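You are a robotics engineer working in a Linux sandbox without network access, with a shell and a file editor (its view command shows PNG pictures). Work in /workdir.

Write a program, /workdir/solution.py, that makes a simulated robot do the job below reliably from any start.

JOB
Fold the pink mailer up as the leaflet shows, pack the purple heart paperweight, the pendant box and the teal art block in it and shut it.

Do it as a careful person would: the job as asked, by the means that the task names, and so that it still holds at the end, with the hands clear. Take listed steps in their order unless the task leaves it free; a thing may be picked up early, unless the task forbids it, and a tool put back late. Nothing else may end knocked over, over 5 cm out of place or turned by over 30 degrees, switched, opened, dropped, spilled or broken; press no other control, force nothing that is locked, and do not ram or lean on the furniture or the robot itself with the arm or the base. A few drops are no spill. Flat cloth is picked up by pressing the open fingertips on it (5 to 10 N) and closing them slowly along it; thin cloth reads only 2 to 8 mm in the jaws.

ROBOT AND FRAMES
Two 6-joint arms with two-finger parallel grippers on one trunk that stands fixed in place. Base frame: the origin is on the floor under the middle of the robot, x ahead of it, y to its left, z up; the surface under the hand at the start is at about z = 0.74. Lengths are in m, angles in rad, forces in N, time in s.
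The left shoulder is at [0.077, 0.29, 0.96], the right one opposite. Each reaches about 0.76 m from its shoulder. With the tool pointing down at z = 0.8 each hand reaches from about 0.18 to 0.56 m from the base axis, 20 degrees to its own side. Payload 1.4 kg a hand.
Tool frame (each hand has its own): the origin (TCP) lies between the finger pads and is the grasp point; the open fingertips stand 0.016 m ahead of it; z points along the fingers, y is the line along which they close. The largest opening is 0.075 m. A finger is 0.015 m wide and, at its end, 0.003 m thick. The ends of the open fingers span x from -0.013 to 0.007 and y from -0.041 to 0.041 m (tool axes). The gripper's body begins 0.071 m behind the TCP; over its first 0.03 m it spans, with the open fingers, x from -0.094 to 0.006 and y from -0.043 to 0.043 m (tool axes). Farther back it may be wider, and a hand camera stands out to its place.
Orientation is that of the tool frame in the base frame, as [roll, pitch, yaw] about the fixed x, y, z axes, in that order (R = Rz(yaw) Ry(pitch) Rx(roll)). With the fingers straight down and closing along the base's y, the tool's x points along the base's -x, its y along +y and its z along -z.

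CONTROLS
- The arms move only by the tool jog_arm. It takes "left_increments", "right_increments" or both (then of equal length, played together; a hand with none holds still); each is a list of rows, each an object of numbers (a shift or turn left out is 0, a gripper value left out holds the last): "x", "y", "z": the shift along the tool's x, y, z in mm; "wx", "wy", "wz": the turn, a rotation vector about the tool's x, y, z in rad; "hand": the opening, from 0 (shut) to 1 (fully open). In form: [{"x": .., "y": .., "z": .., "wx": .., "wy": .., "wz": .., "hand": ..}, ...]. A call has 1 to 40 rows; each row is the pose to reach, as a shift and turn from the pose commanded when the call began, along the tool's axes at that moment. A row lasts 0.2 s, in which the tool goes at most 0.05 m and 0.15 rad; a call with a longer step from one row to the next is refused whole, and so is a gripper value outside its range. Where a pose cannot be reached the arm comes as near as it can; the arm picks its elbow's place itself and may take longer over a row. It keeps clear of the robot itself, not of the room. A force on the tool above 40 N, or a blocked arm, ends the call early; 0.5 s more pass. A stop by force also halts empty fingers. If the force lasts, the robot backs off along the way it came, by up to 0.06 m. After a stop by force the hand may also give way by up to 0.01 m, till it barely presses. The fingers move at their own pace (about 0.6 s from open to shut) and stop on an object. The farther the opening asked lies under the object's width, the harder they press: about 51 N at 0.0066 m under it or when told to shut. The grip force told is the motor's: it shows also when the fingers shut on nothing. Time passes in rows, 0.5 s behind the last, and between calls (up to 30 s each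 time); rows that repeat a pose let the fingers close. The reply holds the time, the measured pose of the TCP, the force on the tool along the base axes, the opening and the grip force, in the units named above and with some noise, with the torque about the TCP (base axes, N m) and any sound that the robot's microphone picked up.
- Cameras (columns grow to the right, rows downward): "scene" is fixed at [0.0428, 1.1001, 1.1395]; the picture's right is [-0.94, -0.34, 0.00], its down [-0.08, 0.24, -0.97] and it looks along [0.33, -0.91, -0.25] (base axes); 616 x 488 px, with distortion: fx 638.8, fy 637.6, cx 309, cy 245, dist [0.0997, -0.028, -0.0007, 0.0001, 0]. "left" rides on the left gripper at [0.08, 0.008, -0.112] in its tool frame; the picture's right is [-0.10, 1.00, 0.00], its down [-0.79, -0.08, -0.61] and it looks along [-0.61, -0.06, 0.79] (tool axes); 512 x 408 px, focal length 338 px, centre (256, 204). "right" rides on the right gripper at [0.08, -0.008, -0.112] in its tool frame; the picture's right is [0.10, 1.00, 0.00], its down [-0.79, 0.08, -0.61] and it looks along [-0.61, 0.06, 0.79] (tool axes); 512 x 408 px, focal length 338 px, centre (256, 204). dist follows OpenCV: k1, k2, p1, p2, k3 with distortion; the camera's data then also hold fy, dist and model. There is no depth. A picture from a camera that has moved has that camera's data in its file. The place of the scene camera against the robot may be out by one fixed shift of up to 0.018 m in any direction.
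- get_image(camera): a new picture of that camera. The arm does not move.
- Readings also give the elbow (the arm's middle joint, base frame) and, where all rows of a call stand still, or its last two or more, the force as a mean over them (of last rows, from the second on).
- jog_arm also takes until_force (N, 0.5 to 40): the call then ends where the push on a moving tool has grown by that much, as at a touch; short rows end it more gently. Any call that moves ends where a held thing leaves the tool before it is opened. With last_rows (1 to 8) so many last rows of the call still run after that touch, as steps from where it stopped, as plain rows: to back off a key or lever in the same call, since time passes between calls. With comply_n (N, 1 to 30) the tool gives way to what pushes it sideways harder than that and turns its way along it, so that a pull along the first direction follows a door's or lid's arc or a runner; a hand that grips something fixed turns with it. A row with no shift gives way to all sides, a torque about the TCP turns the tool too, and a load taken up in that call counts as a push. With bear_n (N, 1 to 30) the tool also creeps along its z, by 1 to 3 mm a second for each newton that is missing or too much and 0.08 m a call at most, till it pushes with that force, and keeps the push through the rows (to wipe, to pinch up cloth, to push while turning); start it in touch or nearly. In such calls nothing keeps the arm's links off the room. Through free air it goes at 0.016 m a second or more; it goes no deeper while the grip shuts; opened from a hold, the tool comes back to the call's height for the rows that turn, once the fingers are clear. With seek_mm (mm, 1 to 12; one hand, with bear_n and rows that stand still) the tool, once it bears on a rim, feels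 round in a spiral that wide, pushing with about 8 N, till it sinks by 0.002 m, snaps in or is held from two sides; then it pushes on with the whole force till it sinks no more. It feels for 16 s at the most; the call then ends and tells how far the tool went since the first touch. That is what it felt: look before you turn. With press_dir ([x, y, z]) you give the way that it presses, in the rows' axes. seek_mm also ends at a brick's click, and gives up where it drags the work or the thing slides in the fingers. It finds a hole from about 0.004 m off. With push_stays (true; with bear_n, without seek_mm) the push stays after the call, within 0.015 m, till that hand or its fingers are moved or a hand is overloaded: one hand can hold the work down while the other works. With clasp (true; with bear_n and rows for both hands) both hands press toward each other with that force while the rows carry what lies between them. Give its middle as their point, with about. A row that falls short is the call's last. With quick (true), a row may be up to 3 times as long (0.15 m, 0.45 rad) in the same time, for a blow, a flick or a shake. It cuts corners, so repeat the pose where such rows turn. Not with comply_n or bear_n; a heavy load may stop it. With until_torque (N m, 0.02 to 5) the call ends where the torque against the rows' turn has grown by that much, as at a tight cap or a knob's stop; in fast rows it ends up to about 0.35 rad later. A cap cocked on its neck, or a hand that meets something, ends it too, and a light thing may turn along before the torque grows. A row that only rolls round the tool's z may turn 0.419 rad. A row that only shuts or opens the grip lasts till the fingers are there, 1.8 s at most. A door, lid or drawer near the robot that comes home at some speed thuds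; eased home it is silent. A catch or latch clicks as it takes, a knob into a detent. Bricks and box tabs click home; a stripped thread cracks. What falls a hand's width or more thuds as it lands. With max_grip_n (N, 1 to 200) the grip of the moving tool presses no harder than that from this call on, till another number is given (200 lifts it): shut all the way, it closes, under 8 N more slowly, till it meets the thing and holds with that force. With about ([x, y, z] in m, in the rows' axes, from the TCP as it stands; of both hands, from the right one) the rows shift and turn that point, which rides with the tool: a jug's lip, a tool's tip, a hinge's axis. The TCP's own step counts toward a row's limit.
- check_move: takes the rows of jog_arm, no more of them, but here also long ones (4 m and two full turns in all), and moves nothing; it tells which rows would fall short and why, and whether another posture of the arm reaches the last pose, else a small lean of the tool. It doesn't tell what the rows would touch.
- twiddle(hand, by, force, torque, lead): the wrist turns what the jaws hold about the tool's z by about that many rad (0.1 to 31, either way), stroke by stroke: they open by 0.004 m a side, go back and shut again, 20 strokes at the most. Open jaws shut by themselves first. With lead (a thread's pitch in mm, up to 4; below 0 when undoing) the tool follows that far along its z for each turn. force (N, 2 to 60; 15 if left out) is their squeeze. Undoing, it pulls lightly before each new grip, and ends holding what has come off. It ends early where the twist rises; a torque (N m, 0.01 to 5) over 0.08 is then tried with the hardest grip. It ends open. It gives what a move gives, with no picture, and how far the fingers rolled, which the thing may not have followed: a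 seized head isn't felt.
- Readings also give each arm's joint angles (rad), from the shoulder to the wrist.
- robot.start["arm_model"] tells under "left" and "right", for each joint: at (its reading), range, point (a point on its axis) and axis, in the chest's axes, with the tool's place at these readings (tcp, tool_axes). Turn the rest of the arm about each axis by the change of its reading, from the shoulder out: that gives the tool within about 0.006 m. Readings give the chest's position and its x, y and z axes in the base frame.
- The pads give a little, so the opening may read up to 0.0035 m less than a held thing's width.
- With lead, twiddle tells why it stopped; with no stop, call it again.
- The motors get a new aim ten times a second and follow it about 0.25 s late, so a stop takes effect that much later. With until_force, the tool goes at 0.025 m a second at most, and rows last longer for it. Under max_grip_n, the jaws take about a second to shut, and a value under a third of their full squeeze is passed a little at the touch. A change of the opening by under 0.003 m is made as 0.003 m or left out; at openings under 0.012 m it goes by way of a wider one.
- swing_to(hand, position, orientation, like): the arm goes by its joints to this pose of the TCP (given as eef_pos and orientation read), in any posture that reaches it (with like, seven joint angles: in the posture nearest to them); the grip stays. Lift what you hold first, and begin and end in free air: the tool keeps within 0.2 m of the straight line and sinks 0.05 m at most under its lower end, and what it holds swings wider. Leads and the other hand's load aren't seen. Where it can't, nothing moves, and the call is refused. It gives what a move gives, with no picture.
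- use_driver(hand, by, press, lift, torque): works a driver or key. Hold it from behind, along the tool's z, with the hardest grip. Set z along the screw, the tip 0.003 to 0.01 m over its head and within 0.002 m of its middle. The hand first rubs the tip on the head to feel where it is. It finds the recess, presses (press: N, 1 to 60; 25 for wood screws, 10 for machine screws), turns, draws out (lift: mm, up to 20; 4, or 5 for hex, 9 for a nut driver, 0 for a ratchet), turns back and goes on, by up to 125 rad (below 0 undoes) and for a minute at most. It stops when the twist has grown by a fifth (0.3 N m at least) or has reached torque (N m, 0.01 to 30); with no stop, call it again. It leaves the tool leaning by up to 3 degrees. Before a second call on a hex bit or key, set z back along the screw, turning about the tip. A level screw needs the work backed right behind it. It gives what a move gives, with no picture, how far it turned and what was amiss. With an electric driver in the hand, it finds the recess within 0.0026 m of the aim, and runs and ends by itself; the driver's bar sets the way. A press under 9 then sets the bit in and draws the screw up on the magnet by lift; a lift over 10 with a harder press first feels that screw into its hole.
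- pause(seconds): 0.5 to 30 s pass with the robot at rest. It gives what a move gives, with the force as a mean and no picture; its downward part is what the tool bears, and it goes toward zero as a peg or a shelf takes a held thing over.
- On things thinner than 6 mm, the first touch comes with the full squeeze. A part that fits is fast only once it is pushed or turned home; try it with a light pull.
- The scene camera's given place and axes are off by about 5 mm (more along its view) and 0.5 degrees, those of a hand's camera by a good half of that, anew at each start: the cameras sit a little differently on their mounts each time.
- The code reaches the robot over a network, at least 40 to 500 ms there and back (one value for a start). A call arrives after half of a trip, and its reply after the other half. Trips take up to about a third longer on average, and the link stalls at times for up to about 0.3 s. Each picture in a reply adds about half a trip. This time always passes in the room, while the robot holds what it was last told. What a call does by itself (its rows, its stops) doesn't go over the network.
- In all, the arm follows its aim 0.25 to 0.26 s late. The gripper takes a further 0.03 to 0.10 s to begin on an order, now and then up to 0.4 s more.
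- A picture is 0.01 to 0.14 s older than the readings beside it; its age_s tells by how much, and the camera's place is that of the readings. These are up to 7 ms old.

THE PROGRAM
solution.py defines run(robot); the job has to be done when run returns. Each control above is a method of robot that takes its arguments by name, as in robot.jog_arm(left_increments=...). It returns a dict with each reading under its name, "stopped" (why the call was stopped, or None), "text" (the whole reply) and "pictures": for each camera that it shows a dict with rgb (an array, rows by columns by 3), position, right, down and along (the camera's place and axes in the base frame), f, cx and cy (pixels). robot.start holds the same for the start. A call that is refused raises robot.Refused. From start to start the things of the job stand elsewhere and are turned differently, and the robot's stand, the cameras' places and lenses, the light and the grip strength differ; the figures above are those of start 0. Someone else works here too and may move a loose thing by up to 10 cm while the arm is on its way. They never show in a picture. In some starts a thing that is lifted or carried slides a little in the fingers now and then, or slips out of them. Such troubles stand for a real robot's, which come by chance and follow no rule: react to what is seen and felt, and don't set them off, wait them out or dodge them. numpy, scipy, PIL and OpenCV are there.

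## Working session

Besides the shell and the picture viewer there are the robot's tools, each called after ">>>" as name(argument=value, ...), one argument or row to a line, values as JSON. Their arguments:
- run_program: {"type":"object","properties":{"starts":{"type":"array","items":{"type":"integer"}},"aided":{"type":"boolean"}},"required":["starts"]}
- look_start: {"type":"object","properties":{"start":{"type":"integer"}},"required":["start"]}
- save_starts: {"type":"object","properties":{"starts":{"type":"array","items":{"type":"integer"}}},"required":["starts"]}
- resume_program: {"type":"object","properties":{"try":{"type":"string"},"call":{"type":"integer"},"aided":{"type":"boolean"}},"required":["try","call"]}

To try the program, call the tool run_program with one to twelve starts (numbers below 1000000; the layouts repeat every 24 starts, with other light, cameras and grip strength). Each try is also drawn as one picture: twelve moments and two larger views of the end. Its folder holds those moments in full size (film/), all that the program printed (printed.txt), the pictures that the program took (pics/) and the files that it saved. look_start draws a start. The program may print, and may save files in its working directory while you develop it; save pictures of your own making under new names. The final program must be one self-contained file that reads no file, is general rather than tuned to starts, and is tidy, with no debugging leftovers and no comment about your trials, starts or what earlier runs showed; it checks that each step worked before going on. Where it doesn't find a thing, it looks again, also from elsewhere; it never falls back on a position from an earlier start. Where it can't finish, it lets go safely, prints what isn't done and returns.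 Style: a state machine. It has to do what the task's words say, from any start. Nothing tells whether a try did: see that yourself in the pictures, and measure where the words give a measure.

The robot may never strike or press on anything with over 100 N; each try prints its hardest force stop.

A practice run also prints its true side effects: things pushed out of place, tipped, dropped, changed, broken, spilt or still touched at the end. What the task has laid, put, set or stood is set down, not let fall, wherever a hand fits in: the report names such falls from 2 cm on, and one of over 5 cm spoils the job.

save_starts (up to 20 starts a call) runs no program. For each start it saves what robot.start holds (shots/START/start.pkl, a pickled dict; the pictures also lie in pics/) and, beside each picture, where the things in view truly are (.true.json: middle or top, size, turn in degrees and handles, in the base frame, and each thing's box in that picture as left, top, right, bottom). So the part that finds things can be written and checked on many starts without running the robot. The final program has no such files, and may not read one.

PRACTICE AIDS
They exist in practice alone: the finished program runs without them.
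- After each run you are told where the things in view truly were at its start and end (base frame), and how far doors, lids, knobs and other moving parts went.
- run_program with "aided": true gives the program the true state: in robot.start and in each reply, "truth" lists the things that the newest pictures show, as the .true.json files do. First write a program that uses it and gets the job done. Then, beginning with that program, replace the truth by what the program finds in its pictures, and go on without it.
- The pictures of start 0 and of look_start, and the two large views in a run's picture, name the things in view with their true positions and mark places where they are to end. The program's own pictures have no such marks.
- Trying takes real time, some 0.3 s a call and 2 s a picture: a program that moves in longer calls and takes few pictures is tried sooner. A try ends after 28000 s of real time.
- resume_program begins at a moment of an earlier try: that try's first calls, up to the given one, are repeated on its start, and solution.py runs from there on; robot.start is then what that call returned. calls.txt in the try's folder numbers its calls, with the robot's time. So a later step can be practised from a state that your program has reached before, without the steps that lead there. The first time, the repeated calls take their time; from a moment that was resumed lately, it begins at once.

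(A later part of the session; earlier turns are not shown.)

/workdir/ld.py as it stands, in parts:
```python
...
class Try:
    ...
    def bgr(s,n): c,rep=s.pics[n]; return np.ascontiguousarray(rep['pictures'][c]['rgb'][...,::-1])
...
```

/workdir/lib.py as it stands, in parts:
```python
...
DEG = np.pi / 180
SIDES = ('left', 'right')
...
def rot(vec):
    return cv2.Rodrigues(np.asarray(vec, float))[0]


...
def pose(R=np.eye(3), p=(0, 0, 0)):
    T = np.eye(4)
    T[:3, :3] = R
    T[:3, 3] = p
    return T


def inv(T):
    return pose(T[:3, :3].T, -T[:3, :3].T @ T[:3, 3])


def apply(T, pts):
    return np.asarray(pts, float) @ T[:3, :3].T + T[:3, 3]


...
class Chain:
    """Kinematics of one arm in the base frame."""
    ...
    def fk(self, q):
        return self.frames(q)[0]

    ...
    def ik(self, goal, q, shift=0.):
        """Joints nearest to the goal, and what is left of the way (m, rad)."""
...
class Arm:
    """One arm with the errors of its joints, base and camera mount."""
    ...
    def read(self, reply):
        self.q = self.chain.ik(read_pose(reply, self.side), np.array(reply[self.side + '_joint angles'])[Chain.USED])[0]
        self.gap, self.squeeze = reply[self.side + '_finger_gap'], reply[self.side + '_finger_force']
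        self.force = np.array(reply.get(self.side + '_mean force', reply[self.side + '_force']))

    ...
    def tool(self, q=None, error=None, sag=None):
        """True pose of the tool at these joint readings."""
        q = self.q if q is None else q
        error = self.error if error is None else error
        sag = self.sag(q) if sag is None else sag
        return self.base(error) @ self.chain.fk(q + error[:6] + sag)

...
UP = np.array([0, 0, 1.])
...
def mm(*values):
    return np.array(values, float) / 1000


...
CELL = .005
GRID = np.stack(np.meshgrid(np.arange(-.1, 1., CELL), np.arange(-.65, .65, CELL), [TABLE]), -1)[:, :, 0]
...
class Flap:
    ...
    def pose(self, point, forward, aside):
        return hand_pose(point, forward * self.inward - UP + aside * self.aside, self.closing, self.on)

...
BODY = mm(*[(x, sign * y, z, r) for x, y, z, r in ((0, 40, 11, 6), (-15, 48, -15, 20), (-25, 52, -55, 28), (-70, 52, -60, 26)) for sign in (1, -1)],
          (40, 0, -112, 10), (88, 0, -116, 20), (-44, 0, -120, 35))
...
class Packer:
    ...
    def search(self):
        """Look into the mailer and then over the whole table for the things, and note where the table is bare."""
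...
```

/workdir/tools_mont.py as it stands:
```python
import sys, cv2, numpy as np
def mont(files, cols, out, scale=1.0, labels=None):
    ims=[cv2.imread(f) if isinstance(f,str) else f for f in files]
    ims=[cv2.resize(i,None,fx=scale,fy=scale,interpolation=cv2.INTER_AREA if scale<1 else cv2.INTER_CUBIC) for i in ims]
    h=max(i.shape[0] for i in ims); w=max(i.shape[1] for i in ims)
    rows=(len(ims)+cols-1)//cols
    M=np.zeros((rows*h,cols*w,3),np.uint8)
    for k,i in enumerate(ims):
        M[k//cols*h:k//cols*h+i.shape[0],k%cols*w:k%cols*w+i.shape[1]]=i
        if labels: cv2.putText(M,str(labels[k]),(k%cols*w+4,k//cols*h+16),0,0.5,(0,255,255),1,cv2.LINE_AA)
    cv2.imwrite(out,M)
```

View /workdir/runs/085_start23/film.png

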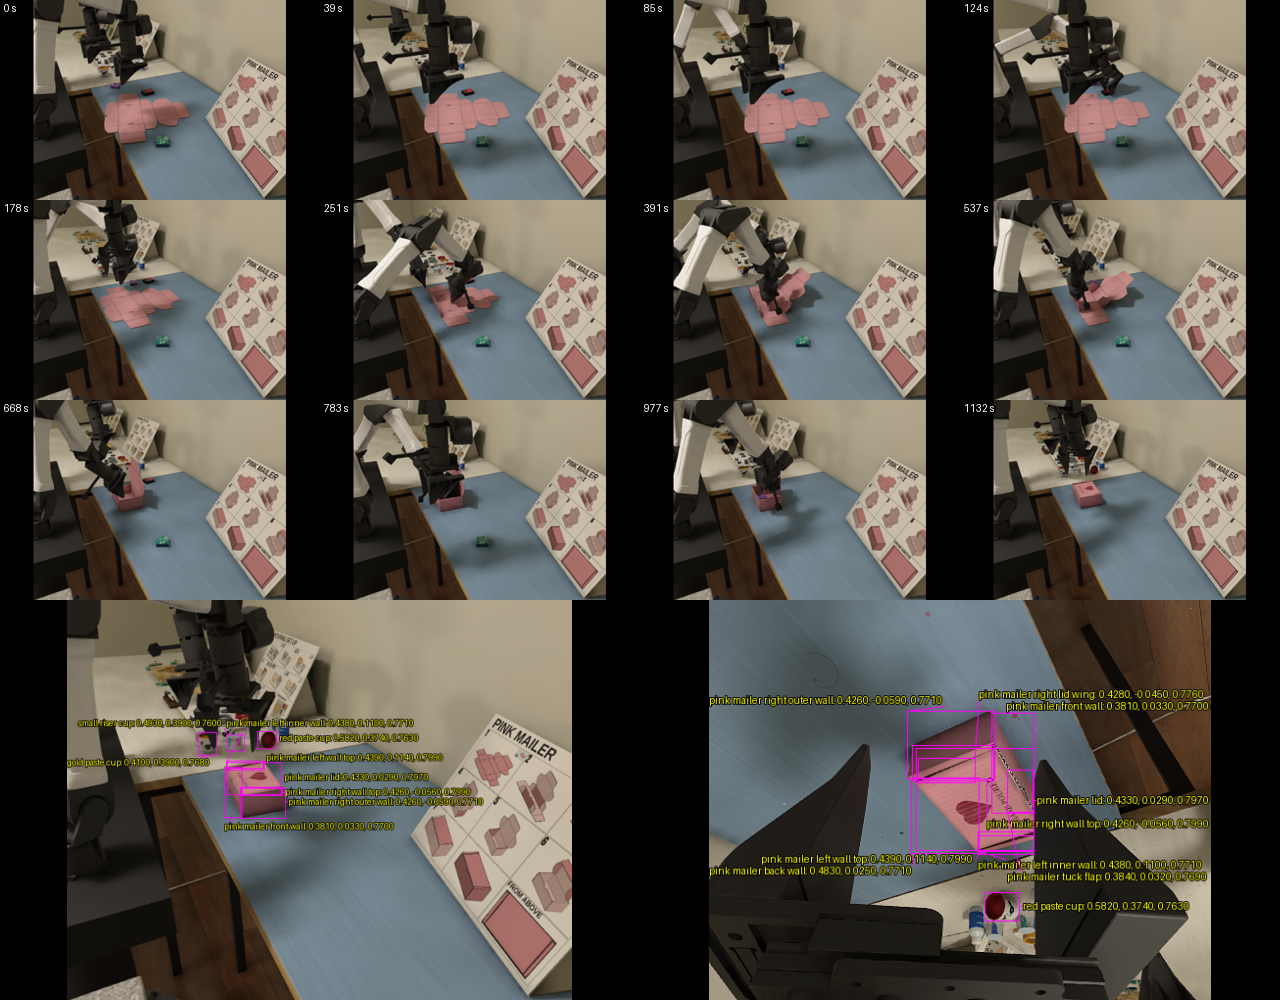

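```bash
cd /workdir; cat > tmp/c1.py <<'E'
import sys
from ld import *
t=Try(85,23)
last={}
for n,k,rep in t.log[1:]:
    for th in rep.get('truth',[]):
        if 'cup' in th['name'] and 'red' in th['name']:
            s=str({a:b for a,b in th.items() if a not in('name','size','box','boxes')})
            print(rep['n'],n,s[:200])
E
./py tmp/c1.py | awk '{k=$0; sub(/^[0-9]+ [a-z_]+/,"",k); if(k!=p){if(pl)print pl; print}; p=k; pl=$0} END{print pl}' | head -20; sed -n '381,383p' runs/085_start23/calls.txt | cut -c1-300; grep -n 'reach\|STOP' runs/085_start23/trace.txt | grep -v reach_for | head; cat runs/085_start23/printed.txt | head
```

```text
49 swing_to {'centre': [0.576, 0.39, 0.768], 'yaw': -90.0, 'tilt': 0, 'foot_top_z': [0.74, 0.797]}
365 get_image {'centre': [0.576, 0.39, 0.768], 'yaw': -90.0, 'tilt': 0, 'foot_top_z': [0.74, 0.797]}
366 jog_arm {'centre': [0.582, 0.373, 0.763], 'yaw': -149.0, 'tilt': 82, 'foot_top_z': [0.722, 0.803]}
367 get_image {'centre': [0.582, 0.373, 0.763], 'yaw': -149.0, 'tilt': 82, 'foot_top_z': [0.722, 0.803]}
368 jog_arm {'centre': [0.582, 0.374, 0.763], 'yaw': -149.0, 'tilt': 82, 'foot_top_z': [0.722, 0.803]}
370 jog_arm {'centre': [0.582, 0.374, 0.763], 'yaw': -149.0, 'tilt': 82, 'foot_top_z': [0.722, 0.803]}
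381 793.3 s swing_to
382 794.3 s swing_to
383 795.5 s jog_arm
318: 290   618 lock_side.side_wall.roll | oR=90 feR=90 tR=73 iR=106 beR=90 beL=90 M=422,-1,-93,t1 STOP stopped in row 19 (right hand): the held thing left the tool; the commanded pose is now the measured one
547: 495  1049 borne_on purp=(411, 30, 751, -49.0, 0) pend=(453, -23, 751, -5.0, 0) teal=(406, -22, 751, -5.0, 0) |  M=429,2,-94,t0 STOP stopped in row 7 (left hand): the held thing left the tool; the commanded pose is now the measured one
STOP 290 lock_side.side_wall.roll stopped in row 19 (right hand): the held thing left the tool; the commanded pose is now th
STOP 495 borne_on stopped in row 7 (left hand): the held thing left the tool; the commanded pose is now the 
Trying to tuck the lid in: stopped in row 7 (left hand): the held thing left the tool; the commanded pose is now the measured one
The mailer is folded, packed and shut.
```

```bash
cd /workdir; cat > tmp/c1.py <<'E'
import sys
from ld import *
t=Try(85,23)
R={rep['n']:rep for n,k,rep in t.log[1:]}
for n in (364,365,366,367):
    print(n,[(th['name'][:18],th.get('centre'),th.get('tilt')) for th in R[n].get('truth',[]) if 'mailer' not in th['name']])
for n in (364,366):
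    r=R[n]; print(n,{k:r[k] for k in r if k.startswith('left_') or k in('stopped',)}); print(r['text'][-400:])
mont([t.bgr(365),t.bgr(367)],2,'tmp/m1.png',1.3,['365','367'])
E
./py tmp/c1.py
```

```text
364 [('purple heart paper', [0.402, 0.03, 0.751], 0), ('pendant box', [0.617, 0.185, 0.748], 0), ('teal art block', [0.433, -0.371, 0.748], 0), ('red paste cup', [0.576, 0.39, 0.768], 0), ('alcohol dropper', [0.659, 0.39, 0.789], 0), ('small riser cup', [0.493, 0.39, 0.76], 0), ('small riser cup', [0.576, 0.475, 0.76], 0), ('small riser cup', [0.659, 0.475, 0.76], 0), ('gold paste cup', [0.41, 0.39, 0.768], 0)]
365 [('purple heart paper', [0.402, 0.03, 0.751], 0), ('pendant box', [0.617, 0.185, 0.748], 0), ('teal art block', [0.433, -0.371, 0.748], 0), ('red paste cup', [0.576, 0.39, 0.768], 0), ('alcohol dropper', [0.659, 0.39, 0.789], 0), ('small riser cup', [0.493, 0.39, 0.76], 0), ('small riser cup', [0.576, 0.475, 0.76], 0), ('small riser cup', [0.659, 0.475, 0.76], 0), ('gold paste cup', [0.41, 0.39, 0.768], 0)]
366 [('purple heart paper', [0.402, 0.03, 0.751], 0), ('pendant box', [0.617, 0.185, 0.748], 0), ('teal art block', [0.433, -0.371, 0.748], 0), ('red paste cup', [0.582, 0.373, 0.763], 82), ('alcohol dropper', [0.659, 0.39, 0.789], 0), ('small riser cup', [0.493, 0.39, 0.76], 0)]
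367 [('purple heart paper', [0.402, 0.03, 0.751], 0), ('pendant box', [0.617, 0.185, 0.748], 0), ('teal art block', [0.433, -0.371, 0.748], 0), ('red paste cup', [0.582, 0.373, 0.763], 82), ('alcohol dropper', [0.659, 0.39, 0.789], 0), ('small riser cup', [0.493, 0.39, 0.76], 0)]
364 {'stopped': None, 'left_eef_pos': [0.61, 0.2416, 0.8086], 'left_orientation': [3.087, 0.798, 1.702], 'left_force': [1.0, -0.1, 0.2], 'left_wrist_torque': [0.0, 0.0, 0.0], 'left_finger_gap': 0.0749, 'left_finger_force': 0.1, 'left_joint angles': [-0.052, 1.216, 0.0, 0.684, 1.084, 0.784, -1.405], 'left_elbow': [0.327, 0.314, 1.0521]}
.063]
right_force: [0.1, -0.6, 0.1]
right_wrist_torque: [0.0, -0.03, 0.01]
right_finger_gap: 0.0749
right_finger_force: 0.0
right_joint angles: [-0.23, -0.047, 0.0, 1.876, 1.363, 1.613, -0.309]
right_elbow: [0.0671, -0.3021, 1.2241]
left joints allow a turn about the tool's z of: [0.524, -0.175]
chest position: [-0.0001, -0.0, 0.9599]
chest axes: [[1.0, 0.0, 0.0], [0.0, 1.0, 0.0], [0.0, 0.0, 1.0]]
366 {'stopped': None, 'left_eef_pos': [0.6197, 0.1873, 0.758], 'left_orientation': [3.079, 0.799, 1.684], 'left_force': [-0.4, -0.5, -0.6], 'left_wrist_torque': [0.02, 0.01, -0.03], 'left_finger_gap': 0.0749, 'left_finger_force': 0.1, 'left_joint angles': [0.049, 1.306, 0.0, 0.714, 0.871, 0.801, -1.279], 'left_elbow': [0.3339, 0.2869, 1.0291]}
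063]
right_force: [0.5, -0.6, 0.3]
right_wrist_torque: [0.0, -0.02, -0.03]
right_finger_gap: 0.0749
right_finger_force: 0.1
right_joint angles: [-0.23, -0.047, 0.0, 1.876, 1.363, 1.613, -0.309]
right_elbow: [0.0671, -0.3021, 1.2241]
left joints allow a turn about the tool's z of: [0.698, -0.349]
chest position: [-0.0001, -0.0, 0.9599]
chest axes: [[1.0, 0.0, 0.0], [0.0, 1.0, 0.0], [0.0, 0.0, 1.0]]
```

View /workdir/tmp/m1.png

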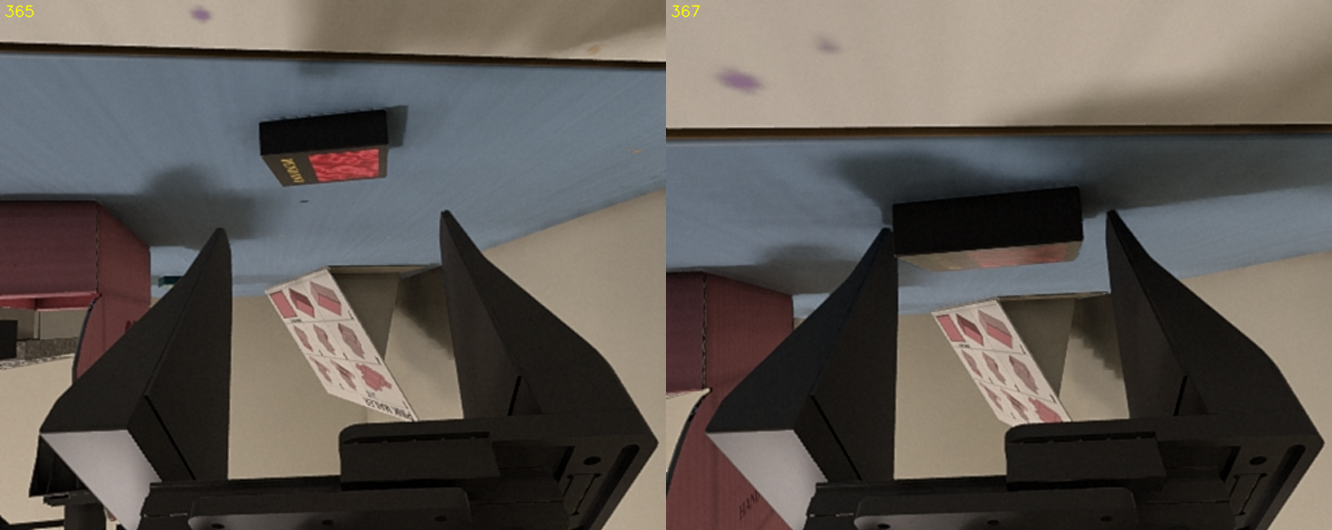

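```bash
cd /workdir; cat > tmp/c2.py <<'E'
# clearance of the hands from foreign things
import sys,glob,re
from ld import *
BALLS=np.vstack([BODY, mm((-44,0,-170,38),(-44,0,-220,38),(-30,75,-85,14),(-30,-75,-85,14))])
for d in sorted(sum([glob.glob(f'/workdir/runs/{r}_start*') for r in sys.argv[1:]],[])):
    r,k=re.findall(r'(\d+)_start(\d+)',d)[0]
    t=Try(r,k); things={}
    for n,kw,rep in t.log[1:]:
        for th in rep.get('truth',[]):
            if not re.search('mailer|heart|pendant box|teal art',th['name']) and 'centre' in th:
                things.setdefault((th['name'],tuple(np.round(th['centre'][:2],1))),th)
    arms={s:Arm(t.start,s) for s in SIDES}; prev={}; worst=[]
    for n,kw,rep in t.log[1:]:
        if 'arms' not in rep: continue
        for s in SIDES:
            a=arms[s]; before=prev.get(s); a.__dict__.update(rep['arms'][s])
            if n=='get_image': prev[s]=a.aim.copy(); continue
            rows=kw.get(s+'_increments')
            if n=='jog_arm' and rows and before is not None:
                P=[before@pose(rot([x['wx'],x['wy'],x['wz']]),mm(x['x'],x['y'],x['z'])) for x in rows]
            elif n=='swing_to' and kw['hand']==s and before is not None:
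                q0=a.chain.ik(before,a.chain.at)[0]; q1=np.array(kw['like'])[Chain.USED]; P=[a.chain.fk(q0+(q1-q0)*u) for u in np.linspace(0,1,12)]
            else: continue
            prev[s]=P[-1]
            delta=inv(a.chain.fk(a.q))@a.tool()
            for T in P:
                B=apply(T@delta,BALLS[:,:3])
                for (name,_),th in things.items():
                    c=np.array(th['centre']); sz=np.array(th['size'])
                    L=(B-c)@rot(UP*th.get('yaw',0)*DEG)
                    dd=np.linalg.norm(np.maximum(np.abs(L)-sz/2,0),axis=1)-BALLS[:,3]
                    worst.append((dd.min(),name,rep['n'],s,int(dd.argmin()),rep['where'][-40:]))
    worst.sort(); seen=set(); out=[]
    for w in worst:
        if w[5] not in seen and len(out)<2: seen.add(w[5]); out.append(f'{w[0]*1000:.0f} {w[1]} n{w[2]} {w[3][0]} b{w[4]} {w[5]}')
    print(r,k,' | '.join(out))
print(sorted({n for n,_ in things}))
E
./py tmp/c2.py 085 084 083 2>&1 | tail -30; sed -n 1,40p d/dev0.py
```

```text
083 10 
083 11 
083 12 
083 13 
083 15 
083 16 
083 17 
083 18 
084 100 
084 101 
084 102 
084 19 
084 20 
084 21 
084 22 
084 23 
085 120 
085 121 
085 122 
085 123 
085 127 
085 128 
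085 129 
085 23 
['alcohol dropper', 'gold paste cup', 'red paste cup', 'silver paste cup', 'small riser cup']


import pickle, base64, sys, copy
np.set_printoptions(precision=3, suppress=True, linewidth=200)
SHORT = {'front wall': 'F', 'back wall': 'B', 'lid': 'lid', 'tuck flap': 'tuck', 'left front ear': 'feL', 'right front ear': 'feR', 'left back ear': 'beL', 'right back ear': 'beR',
         'left outer wall': 'oL', 'right outer wall': 'oR', 'left wall top': 'tL', 'right wall top': 'tR', 'left inner wall': 'iL', 'right inner wall': 'iR', 'left lid wing': 'wL', 'right lid wing': 'wR'}
NAME = dict(F='front', B='back', lid='lid', tuck='tuck', **{a + t: b + t for a, b in dict(fe='front ear', be='back ear', o='outer', t='top', i='inner', w='wing').items() for t in 'LR'})
HIDE = {'<lambda>', 'go', '_srun', 'call', 'play', 'follow', 'run', 'wrapped', '<listcomp>', '<genexpr>', '<module>', 'main', 'step'}
class Log:
    def __init__(self, robot, base=0):
        self.r = robot; self.start = robot.start; self.Refused = robot.Refused; self.log = [('start', {}, robot.start)]; self.n = base; self.last = robot.start; self.marks = {}
        self.lines = []; self.known = {}; self.shown = {}; self.rig = None; self.mailer = None; self.film = None; self.M = None
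    def note(self, *a):
        self.lines.append('      # ' + ' '.join(str(x) for x in a))
    def __getattr__(self, name):
        def call(**k):
            f = sys._getframe(1); names = []
            while f is not None and f.f_globals is globals():
                if f.f_code.co_name not in HIDE: names.append(f.f_code.co_name)
                f = f.f_back
            self.n += 1
            r = getattr(self.r, name)(**k); self.log.append((name, k, r)); self.last = r; r['n'] = self.n; r['where'] = '.'.join(names[::-1][-4:])
            s = f"{self.n:4d} {r.get('clock', 0) or 0:5.0f} {r['where']}"
            for t in r.get('truth', []):
                if 'now' in t and t['name'].startswith('pink mailer '): self.known[SHORT[t['name'][12:]]] = t['now']
                if t['name'][:4] in ('purp', 'pend', 'teal'):
                    v = (*np.round(np.array(t['centre']) * 1e3).astype(int).tolist(), t['yaw'], t['tilt']); o = self.shown.get(t['name'][:4])
                    if o is None or np.abs(np.subtract(v, o)).max() > 1: s += f" {t['name'][:4]}={v}"; self.shown[t['name'][:4]] = v
                if t['name'] == 'pink mailer': self.M = (*t['centre'][:2], t['yaw'], t['tilt'])
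            ch = {n: v for n, v in self.known.items() if abs(v - self.shown.get(n, 0)) > 1.5}; self.shown.update(ch)
            s += ' | ' + ' '.join(f'{n}={v:.0f}' for n, v in ch.items())
            if self.M and self.M != self.shown.get('M'): s += f' M={self.M[0]*1e3:.0f},{self.M[1]*1e3:.0f},{self.M[2]:.0f},t{self.M[3]}'; self.shown['M'] = self.M
            if name == 'get_image' and self.rig:
                r['arms'] = {sd: dict(cast=a.cast, error=a.error.copy(), q=a.q.copy(), gap=a.gap) for sd, a in self.rig.arms.items()}; r['known'] = dict(self.known); r['M'] = self.M
                if self.mailer: r['belief'] = (self.mailer.place.copy(), dict(self.mailer.angles))
            if any('heard' in l for l in r['text'].split('\n')): s += ' ' + ' '.join(l for l in r['text'].split('\n') if 'heard' in l)
            if r['stopped']: s += ' STOP ' + r['stopped']; print('STOP', self.n, r['where'], r['stopped'][:90])
            self.lines.append(s); self.moved = [sd for sd in SIDES if sd + '_increments' in k or k.get('hand') == sd]
            return r
        return call
```

```bash
cd /workdir; cat > tmp/c2.py <<'E'
# clearance of the hands from foreign things
import sys,glob,re
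from ld import *
BALLS=np.vstack([BODY, mm((-44,0,-170,38),(-44,0,-220,38),(-30,75,-85,14),(-30,-75,-85,14))])
for d in sorted(sum([glob.glob(f'/workdir/runs/{r}_start*') for r in sys.argv[1:]],[])):
    r,k=re.findall(r'(\d+)_start(\d+)',d)[0]
    t=Try(r,k); things={}
    for n,kw,rep in t.log[1:]:
        for th in rep.get('truth',[]):
            if not re.search('mailer|heart|pendant box|teal art',th['name']) and 'centre' in th:
                things.setdefault((th['name'],tuple(np.round(th['centre'][:2],1))),th)
    arms={s:Arm(t.start,s) for s in SIDES}; prev={s:arms[s].aim for s in SIDES}; worst=[]
    last=[rep for n,kw,rep in t.log[1:] if 'arms' in rep][-1]
    for s in SIDES: arms[s].error=last['arms'][s]['error']
    for n,kw,rep in t.log[1:]:
        if n=='get_image': continue
        for s in SIDES:
            a=arms[s]; before=prev[s]; q0=a.q; a.read(rep)
            rows=kw.get(s+'_increments'); P=[]
            if n=='jog_arm' and rows:
                P=[before@pose(rot([x['wx'],x['wy'],x['wz']]),mm(x['x'],x['y'],x['z'])) for x in rows]
            elif n=='swing_to' and kw['hand']==s:
                q1=np.array(kw['like'])[Chain.USED]; P=[a.chain.fk(q0+(q1-q0)*u) for u in np.linspace(0,1,12)]
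            if P: prev[s]=P[-1]
            if rep['stopped']: prev[s]=a.chain.fk(a.q)
            if not P or not things: continue
            delta=inv(a.chain.fk(a.q))@a.tool()
            B=np.vstack([apply(T@delta,BALLS[:,:3]) for T in P]); rad=np.tile(BALLS[:,3],len(P))
            for (name,_),th in things.items():
                c=np.array(th['centre']); sz=np.array(th['size'])
                L=(B-c)@rot(UP*th.get('yaw',0)*DEG)
                dd=np.linalg.norm(np.maximum(np.abs(L)-sz/2,0),axis=1)-rad
                worst.append((dd.min(),name,rep['n'],s,int(dd.argmin())%len(BALLS),rep['where'][-30:]))
    worst.sort(); seen=set(); out=[]
    for w in worst:
        if w[5] not in seen and len(out)<3: seen.add(w[5]); out.append(f'{w[0]*1000:.0f} {w[1][:5]} n{w[2]} {w[3][0]} b{w[4]} {w[5]}')
    print(r,k,' | '.join(out))
E
./py tmp/c2.py 085 084 083 2>&1 | tail -30
```

```text
083 10 18 red p n344 l b9 pack.carry._dpick.pick | 18 red p n342 l b9 pack.reach_for | 53 red p n348 l b9 carry._dpick.pick.grip
083 11 63 gold  n337 l b13 lock_side.side_wall.roll | 92 small n366 l b4 pack.carry | 93 small n363 l b4 pack.carry._dpick.pick
083 12 23 gold  n312 l b13 lock_side.side_wall.roll | 81 small n340 l b4 pack.carry._dpick.pick | 83 small n87 l b4 _dsd.set_down.release.grip
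083 13 29 gold  n303 l b13 lock_side.side_wall.roll | 84 red p n335 l b13 pack.carry._dpick.pick | 85 red p n82 l b4 set_aside.carry._dsd.set_down
083 15 77 gold  n277 l b13 lock_side.side_wall.roll | 94 red p n328 l b13 pack.carry._dpick.pick | 99 red p n331 l b13 pack.carry
083 16 19 gold  n292 l b13 lock_side.side_wall.roll | 81 gold  n489 l b9 inspect.rest | 82 gold  n486 l b9 wing
083 17 18 red p n376 l b9 pack.carry._dpick.pick | 20 red p n374 l b9 pack.reach_for | 21 gold  n320 l b13 lock_side.side_wall.roll
083 18 73 gold  n295 l b13 lock_side.side_wall.roll | 96 gold  n344 l b9 pack.carry._dpick.pick | 96 gold  n342 l b9 pack.reach_for
084 100 77 small n299 l b13 lock_side.side_wall.roll | 111 red p n321 l b9 pack.reach_for | 128 red p n330 l b13 pack.carry._dpick.pick
084 101 57 alcoh n390 l b9 pack.reach_for | 57 alcoh n392 l b9 pack.carry._dpick.pick | 65 gold  n129 l b6 set_aside.carry
084 102 51 red p n321 l b9 pack.carry._dpick.pick | 51 red p n319 l b9 pack.reach_for | 68 gold  n270 l b13 lock_side.side_wall.roll
084 19 20 red p n357 l b9 pack.carry._dpick.pick | 22 red p n355 l b9 pack.reach_for | 30 gold  n303 l b13 lock_side.side_wall.roll
084 20 10 red p n372 l b9 pack.carry._dpick.pick | 12 red p n370 l b9 pack.reach_for | 33 gold  n298 l b6 lock_side.side_wall.roll
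084 21 22 alcoh n352 l b9 pack.carry._dpick.pick | 22 alcoh n350 l b9 pack.reach_for | 34 gold  n83 l b9 set_aside.carry
084 22 22 red p n359 l b9 pack.carry._dpick.pick | 23 red p n357 l b9 pack.reach_for | 27 gold  n341 l b9 pack.carry
084 23 -14 gold  n383 l b13 lock_side.side_wall.roll | 69 small n362 l b4 set_aside.carry._dpick.pick | 73 alcoh n538 l b13 carry._dpick.pick.grip
085 120 54 red p n434 l b9 pack.reach_for | 55 red p n436 l b9 pack.carry._dpick.pick | 77 gold  n80 l b9 set_aside.carry._dpick.pick
085 121 34 red p n415 l b9 pack.carry._dpick.pick | 35 red p n413 l b9 pack.reach_for | 69 gold  n368 l b13 lock_side.side_wall.roll
085 122 74 small n318 l b13 lock_side.side_wall.roll | 100 small n78 l b4 set_aside.carry._dpick.pick | 101 red p n346 l b13 pack.carry._dpick.pick
085 123 61 gold  n103 l b9 set_aside.carry._dpick.pick | 63 gold  n106 l b9 set_aside.carry | 67 gold  n105 l b9 carry._dpick.pick.grip
085 127 30 small n302 l b13 lock_side.side_wall.roll | 44 gold  n76 l b9 set_aside.carry._dpick.pick | 45 gold  n78 l b9 carry._dpick.pick.grip
085 128 19 red p n382 l b9 pack.carry._dpick.pick | 20 red p n380 l b9 pack.reach_for | 36 gold  n319 l b6 lock_side.side_wall.roll
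085 129 67 gold  n303 l b13 lock_side.side_wall.roll | 68 gold  n80 l b9 set_aside.carry._dpick.pick | 70 gold  n83 l b9 set_aside.carry
085 23 -14 gold  n317 l b13 lock_side.side_wall.roll | -11 red p n366 l b9 pack.carry._dpick.pick | 6 red p n370 l b9 carry._dpick.pick.grip
```

```bash
cd /workdir; cat tmp/p4.py; cat tmp/p1.py; sed -n 1,75p s/card.py; grep -n "GRID\|CELL" s/vision.py | head
```

```text
from ld import *
import zlib
t=Try(sys.argv[1],sys.argv[2]); mk=t.marks[sys.argv[3]]; st=mk['state']
class R: start=t.start
rig=Rig(R)
for s in SIDES: rig[s].__dict__.update(mk['arms'][s])
m=Mailer(st['place'],st['angles']); items=make_items(); P=Packer(rig,m,items)
for i,(f,p) in zip(items,st['items']): i.frame,i.packed=f,p
P.table=np.frombuffer(zlib.decompress(st['table']),bool).reshape(P.table.shape).astype('f4')
im=np.zeros(P.table.shape+(3,),'u1'); im[P.table>0]=(160,100,50); im[P.work_room()<.001]+=np.array([0,40,60],'u1')
b=np.zeros(P.table.shape,'u1')
for T,slab in zip(m.poses(),SLABS): paint(b,apply(T,slab))
im[b>0]=(200,150,255)
for it in items:
    if it.frame is None: continue
    b=np.zeros(P.table.shape,'u1'); paint(b,apply(it.frame,np.vstack(it.parts))); im[b>0]=(0,255,255)
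    if it.packed: continue
    print(it.name,'in way',P.in_the_way(it),'spots',len(P.bare_spots(it)[0]))
    print('  ',[(h.tag,int(bearing(it.frame[:3,:3]@g.heading)/DEG),g.tilt,round(P.strain(h,it,it.frame,g,m),1),round(P.clearance(it,it.frame@g.pose,m)*1e3)) for h in P.hands for g in it.grasps([24,12,35,45]) if abs(wrapped(bearing(it.frame[:3,:3]@g.heading)-bearing(it.frame[:3,3]-h.arm.chain.point[0])))<100*DEG and (h.tag=='L')==(it.frame[1,3]>0)])
    mv=P.clearing_move(it); print('  ',mv and np.round(place_of(mv.goal)/[.001,.001,DEG]))
for s in P.bare_spots(items[0])[0]: im[tuple(np.round((s[:2]-GRID[0,0,:2])/CELL).astype(int)[::-1])]=(0,255,0)
cv2.imwrite('tmp/m1.png',cv2.resize(im.transpose(1,0,2)[::-1,::-1],None,fx=3,fy=3,interpolation=0))
from lib import *
import pickle,json,time,sys
from multiprocessing import Pool
cv2.setNumThreads(1)
def setup(k):
    class R: pass
    R.start=pickle.load(open(f'/workdir/shots/{k}/start.pkl','rb')); T={}
    for c in ('scene','left','right'):
        for t in json.load(open(f'/workdir/shots/{k}/pics/000_{c}.true.json'))['things']: T.setdefault(t['name'],t)
    rig=Rig(R); m=T['pink mailer']; M=Mailer([*m['centre'][:2],m['yaw']*DEG]); I=make_items()
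    for it,o in zip(I,(45,90,0)): t=T[it.name]; it.frame=on_table(*t['centre'][:2],(t['yaw']+o)*DEG)
    P=Packer(rig,M,I); P.table[:]=1.*((GRID[...,0]>.28)&(GRID[...,0]<.8)&(GRID[...,1]<.30)&~((GRID[...,0]>.5)&(GRID[...,1]<-.17)))
    return P
def one(k):
    P=setup(k); s=f'{k:2d}'; t0=time.time()
    for it in P.items:
        if not P.in_the_way(it) and P.packing_move(it,it.frame): s+=f' | {it.name[:4]} stays'; continue
        m=P.clearing_move(it)
        if m is None: s+=f' | {it.name[:4]} NONE spots={len(P.bare_spots(it)[0])} best={min(P.strain(h,it,it.frame,g,P.mailer) for h in P.hands for g in it.grasps([24,12,35,45])):.1f}'; continue
        s+=f' | {it.name[:4]} {m.hand.side[0]} t{m.grasp.tilt} s{P.strain(m.hand,it,it.frame,m.grasp,P.mailer):.1f} >{m.goal[0,3]:.2f},{m.goal[1,3]:.2f} h{bearing(m.goal[:3,:3]@m.grasp.heading)/DEG:.0f}'+('' if P.packing_move(it,m.goal) else ' LATER'); it.frame=m.goal
    return s+f' {time.time()-t0:.1f}s'
if __name__=='__main__':
  with Pool(2) as p:
    for s in p.imap(one,range(24)): print(s)


# The mailer's frame: origin under the middle of its floor, x along the long side, y towards the lid.
THICK = .003
HALF_X, HALF_Y, WALL = .0882, .0515, .058


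def mirrored(points):
    return [(-x, y) for x, y in reversed(points)]


def build_panels():
    """For each panel: its parent, a point on its crease, the crease's axis and its outline in the flat blank (mm)."""
    def whole(half):
        return half + mirrored(half)

    ear = [(85, 53.8), (126.5, 54.3), (131.3, 58.5), (131, 93.2), (108, 106.5), (85, 107.8)]
    panels = {
        'floor': (None, (0, 0), (1, 0), whole([(88.2, -51.5), (88.2, 51.5)])),
        'front': ('floor', (0, -51.5), (-1, 0), whole([(.1, -99.5), (6.2, -101.5), (9.6, -105.5), (10.5, -110), (85, -110), (85, -51.5)])),
        'back': ('floor', (0, 51.5), (1, 0), whole([(85, 51.5), (85, 109.4)])),
        'lid': ('back', (0, 109.4), (1, 0), whole([(77, 109.4), (77, 208.5)])),
        'tuck': ('lid', (0, 208.5), (1, 0), whole([(73.4, 208.5), (73.3, 243), (71.2, 248.9), (68.2, 253.4), (61.6, 258.8), (56, 261.7)]))}
    for tag, g in (('R', 1), ('L', -1)):
        side = {
            'front ear': ('front', 85, [(x, -y) for x, y in reversed(ear)]),
            'back ear': ('back', 85, ear),
            'outer': ('floor', 88.2, [(88.2, -53.3), (146.4, -53.3), (146.4, 53.3), (88.2, 53.3)]),
            'top': ('outer' + tag, 146.4, [(146.4, -49.2), (153.2, -49.2), (153.2, 49.2), (146.4, 49.2)]),
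            'inner': ('top' + tag, 153.2, [(153.2, -49.2), (210.5, -46.2), (210.5, 46.2), (153.2, 49.2)]),
            'wing': ('lid', 77, [(77, 111.5), (88.6, 114), (100.3, 121.3), (110.5, 131.7), (119.3, 143.5), (125.6, 154.7), (125.5, 186.7), (77, 203.5)])}
        for name, (parent, x, outline) in side.items():
            panels[name + tag] = (parent, (g * x, 0), (0, -g), outline if g > 0 else mirrored(outline))
    return {name: (parent, np.array([*point, 1.5]) / 1000, np.array([*axis, 0.]), np.array(outline) / 1000)
            for name, (parent, point, axis, outline) in panels.items()}


PANELS = build_panels()
CREASES = list(PANELS)[1:]


def panel_poses(angles):
    """Where each panel of the flat blank has gone, in the mailer's frame (angles in degrees)."""
    poses = {None: np.eye(4)}
    for name, (parent, point, axis, _) in PANELS.items():
        poses[name] = poses[parent] @ hinge(point, axis, angles.get(name, 0.) * DEG)
    return poses


def flat_rim(step=.004):
    """Points on the rim of the flat blank, with their outward normals."""
    outlines = [panel[3].astype('f4') for panel in PANELS.values()]
    points, normals = [], []
    for outline in outlines:
        for a, b in zip(outline, np.roll(outline, -1, 0)):
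            count = int(np.linalg.norm(b - a) / step + .5)
            normal = unit([b[1] - a[1], a[0] - b[0]])
            for p in a + (np.arange(count)[:, None] + .5) / max(count, 1) * (b - a):
                probe = tuple((p + .004 * normal).tolist())
                if all(cv2.pointPolygonTest(o, probe, True) < -.002 for o in outlines):
                    points.append([*p, THICK])
                    normals.append([*normal, 0])
    return np.array(points), np.array(normals)


RIM, RIM_NORMAL = flat_rim()


def on_table(x, y, yaw):
    return pose(rot([0, 0, yaw]), [x, y, TABLE])


def place_of(T):
    return np.array([T[0, 3], T[1, 3], bearing(T[:3, 0])])

5:CELL = .005
6:GRID = np.stack(np.meshgrid(np.arange(-.1, 1., CELL), np.arange(-.65, .65, CELL), [TABLE]), -1)[:, :, 0]
57:        local = apply(inv(self.camera()), GRID + height * UP)
72:            corners = panel[3] @ rot([0, 0, yaw])[:2, :2].T / CELL + half
77:            best = score.max(), np.r_[GRID.reshape(-1, 3)[score.argmax(), :2], yaw]
```

```bash
cd /workdir; cat > tmp/p7.py <<'E'
from ld import *
import zlib,re,glob
ims=[];names=[]
for d in sorted(sum([glob.glob(f'/workdir/runs/{r}_start*') for r in ('083','084','085')],[])):
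    r,k=re.findall(r'(\d+)_start(\d+)',d)[0]
    t=Try(r,k); mk=t.marks['front1']; st=mk['state']
    table=np.frombuffer(zlib.decompress(st['table']),bool).reshape(GRID.shape[:2])
    im=np.zeros(table.shape+(3,),'u1'); im[table]=(160,100,50)
    b=np.zeros(table.shape,'u1')
    for n,kw,rep in t.log[1:60]:
        for th in rep.get('truth',[]):
            if not re.search('mailer|heart|pendant box|teal art',th['name']): cv2.circle(im,tuple(np.round((np.array(th['centre'][:2])-GRID[0,0,:2])/CELL).astype(int).tolist()),6,(0,0,255),-1)
    for f,p in st['items']: cv2.circle(im,tuple(np.round((f[:2,3]-GRID[0,0,:2])/CELL).astype(int).tolist()),5,(0,255,255),-1)
    for f,p in t.marks[list(t.marks)[2]]['state']['items']: 
        if f is not None: cv2.circle(im,tuple(np.round((f[:2,3]-GRID[0,0,:2])/CELL).astype(int).tolist()),5,(0,255,0),1)
    ims.append(np.ascontiguousarray(im.transpose(1,0,2)[::-1,::-1][20:190])); names.append(k)
mont(ims,6,'tmp/m1.png',1,names)
E
./py tmp/p7.py; grep -n "WORK_PLACE =" s/*.py; grep -n "def set_state\|table" d/j1.py | head
```

```text
s/card.py:83:WORK_PLACE = np.array([.412, 0, -90 * DEG])
6:    return dict(place=J.mailer.place, angles=J.mailer.angles, tipped=J.mailer.tipped, items=[(i.frame, i.packed) for i in J.items], table=zlib.compress((J.packer.table > 0).tobytes()),
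13:    J.packer.table = np.frombuffer(zlib.decompress(st['table']), bool).reshape(J.packer.table.shape).astype('f4')
32:        L.note('HELD placed', {k: np.round(apply(inv(on_table(L.M[0], L.M[1], L.M[2] * DEG)), np.array(L.shown[k][:3]) / 1e3) * 1e3).astype(int).tolist() + [L.shown[k][4]] for k in ('purp', 'pend', 'teal') if k in L.shown and abs(L.shown[k][1] / 1e3 - L.M[1]) < .09})
```

View /workdir/tmp/m1.png

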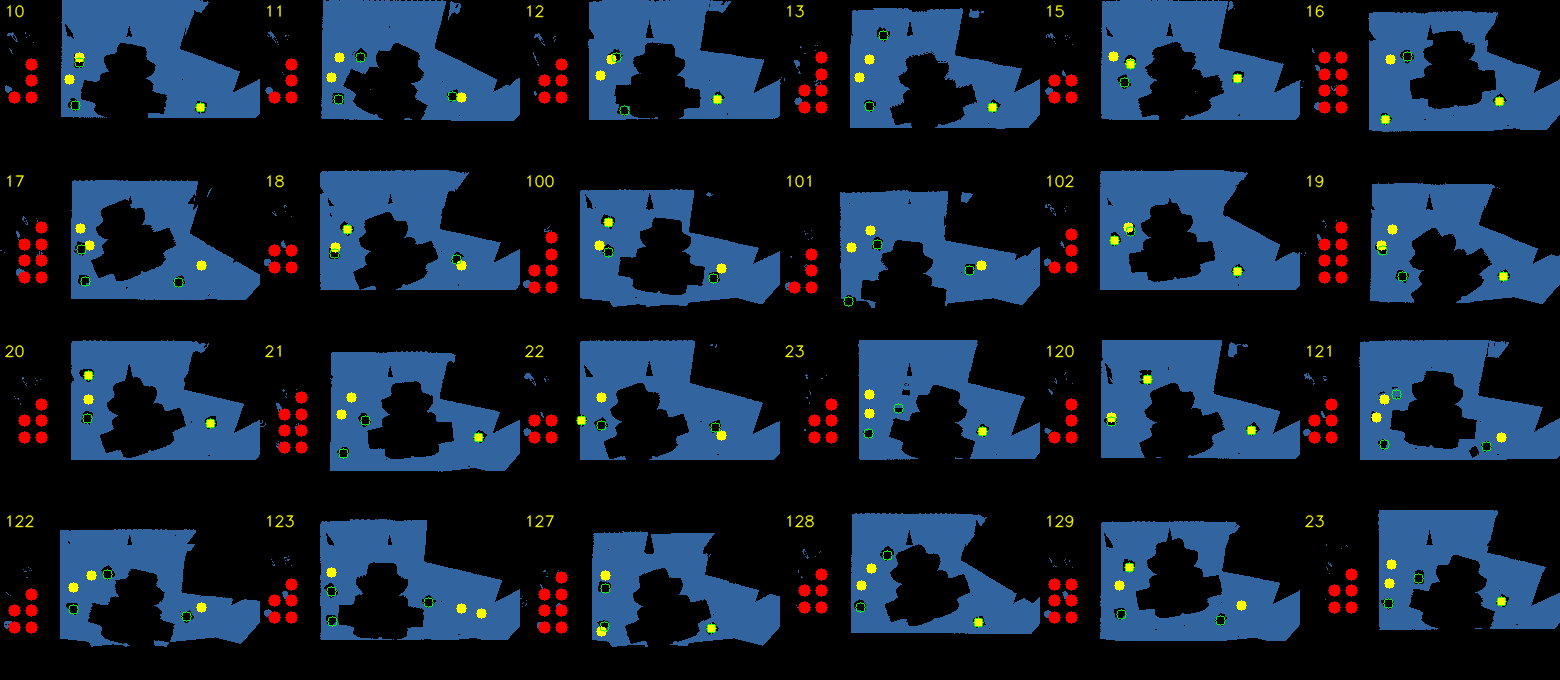

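```bash
cd /workdir; cat tmp/au.py | head -50; sed -n 1,30p d/j1.py; grep -n "def sample" -A8 s/vision.py
```

```text
# reach audit with a physics-free robot
from ld import *
import lib, traceback, collections, os
from multiprocessing import Pool
cv2.setNumThreads(1)
if os.environ.get('SUB'):
    src=open('s/fold.py').read()+open('s/lid.py').read()
    for p in os.environ['SUB'].split(';'): a,b=p.split('=>'); assert a in src,a; src=src.replace(a,b)
    exec(src,vars(lib))
def fake_play(self, rows, **o):
    for side, steps in rows.items():
        a=self[side]; a.aim_q,a.hand,a.goal=steps[-1]; a.q=a.aim_q=a.solve(a.goal)[0]; a.gap=max(a.hand*FULL_GAP,.009); a.squeeze=5; a.force=np.array([0,0,13.])
        MARG.append(min(np.abs(s[0][:,None]-a.chain.range).min() for s in steps)/DEG)
def fake_swing(self,side,q): a=self[side]; a.q=a.aim_q=np.array(q); a.goal=a.tool()
Rig.play=fake_play; Rig.swing=fake_swing; Rig.pause=lambda s,t:None
MARG=[]
data=[]
for d in sorted(glob.glob('runs/083_*')+glob.glob('runs/078_*')):
    mk=pickle.load(open(d+'/marks.pkl','rb')); data.append(mk)
PAT=sys.argv[1]; S=float(sys.argv[2]); N=int(sys.argv[3])
def one(k):
    rng=np.random.default_rng(k); out=[]
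    mk=data[k%len(data)]; ref=data[8+rng.integers(8)] if False else None
    R=type('R',(),{'start':next(iter(mk.values()))['start']})
    good=[m for m in data if 'press_lid_home1' in m]; ref=good[rng.integers(len(good))]
    for i,tag in enumerate(['front1','left_back_ear1','back1','right_back_ear1','right_front_ear1','left_front_ear1','roll_right_side1','roll_left_side1',0,0,0,'right_wing1','left_wing1','tuck_flap1','tuck_lid1','press_lid_home1']):
        if not tag or not re.search(PAT,tag): continue
        J=Job(R)
        for s in SIDES: J.rig[s].error=mk['end']['arms'][s]['error'].copy()
        if os.environ.get('J4'):
            for s in SIDES: J.rig[s].error[3]=float(os.environ['J4'])*DEG
        J.mailer.angles|=ref[tag]['state']['angles']
        for a in ('lid','tuck','back','wingL','wingR'):
            if J.mailer.angles[a] and (a!='back' or i<7) : J.mailer.angles[a]+=rng.normal()*4
        u=rng.uniform(0,6.28); J.mailer.place=WORK_PLACE+S*np.array([.025*np.cos(u),.025*np.sin(u),9*DEG*rng.choice([-1,1])])*np.sqrt(rng.uniform(size=3))*(.55 if i==0 else 1)
        for h in J.hands: h.swing(inv(J.mailer.frame)@rest_pose(h.sign),.05)
        MARG.clear()
        try:
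            J.plan[i].act()
            for h in J.hands: h.rest()
            out.append((tag,'ok'))
        except Failure as f:
            tb=[f'{x.name}:{x.lineno}' for x in traceback.extract_tb(sys.exc_info()[2]) if x.name not in ('one','<lambda>','rows','follow','go','__enter__')]
            out.append((tag,'/'.join(tb[-2:])+' '+str(f)[:12]))
    return out
import re
with Pool(2) as p: res=[x for r in p.map(one,range(N)) for x in r]
for tag in dict.fromkeys(t for t,_ in res): print(tag,dict(collections.Counter(w for t,w in res if t==tag)))

import zlib, time, traceback
STOP = '@STOP@'
FILM = False
def snapshot(J):
    return dict(place=J.mailer.place, angles=J.mailer.angles, tipped=J.mailer.tipped, items=[(i.frame, i.packed) for i in J.items], table=zlib.compress((J.packer.table > 0).tobytes()),
                tries=dict(J.tries), clicks_before=J.clicks_before, calibrated=J.calibrated, left=len(J.plan), done=len(J.make_plan()) - len(J.plan))
def load_job(J, st):
    J.mailer.place = np.array(st['place']); J.mailer.angles |= st['angles']; J.mailer.tipped = st.get('tipped', 0)
    if 'items' not in st:
        J.calibrated = True; J.rig.clicks = 2; return
    for i, (f, p) in zip(J.items, st['items']): i.frame, i.packed = f, p
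    J.packer.table = np.frombuffer(zlib.decompress(st['table']), bool).reshape(J.packer.table.shape).astype('f4')
    J.tries = Counter(st['tries']); J.clicks_before = st.get("clicks_before", Counter()); J.calibrated = st['calibrated']; J.plan = J.plan[st.get('done', 15 - st['left']):]
class Done(Exception): pass
def short(n):
    for a, b in (('the ', ''), ('purple heart paperweight', 'heart'), (' art block', ''), (' box', ''), (' out of way', ''), (' to work place', ''), (' wall', ''), ('fold ', ''), ('stand ', ''), (' up', ''), (' in', ''), (' over', '')): n = n.replace(a, b)
    return n.replace(' ', '_')
_run = Survey.run
def _srun(self):
    try: return _run(self)
    finally: self.rig.robot.note('survey', len(self.sightings), np.round(getattr(self, 'misfits', []), 0), [np.round(self.rig[s].error / Arm.SPREAD, 1) for s in SIDES])
Survey.run = _srun
_pick = Packer.pick
def _dpick(self, item, move):
    T0 = item.frame @ move.grasp.pose; T = _pick(self, item, move); LOGS[-1].note('HELD', item.name[:4], 'tilt', move.grasp.tilt, 'corr', np.round((T - T0)[:3, 3] * 1e3, 1)); return T
Packer.pick = _dpick
_sd = Packer.set_down
def _dsd(self, hand, T, gap, slide=0.):
    _sd(self, hand, T, gap, slide); L = LOGS[-1]
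61:def sample(image, pixels, outside=0.):
62-    return map_coordinates(image, [pixels[..., 1], pixels[..., 0]], order=1, cval=outside, output=float)
63-
64-
65-def find_blank(view):
66-    """Rough place (x, y, yaw) of the flat blank on the table, and how well it matches."""
67-    half, evidence = 56, view.from_above(view.pink.astype('f4') - view.blue)
68-    best = (-np.inf, None)
69-    for yaw in np.arange(0, 360, 4) * DEG:
```

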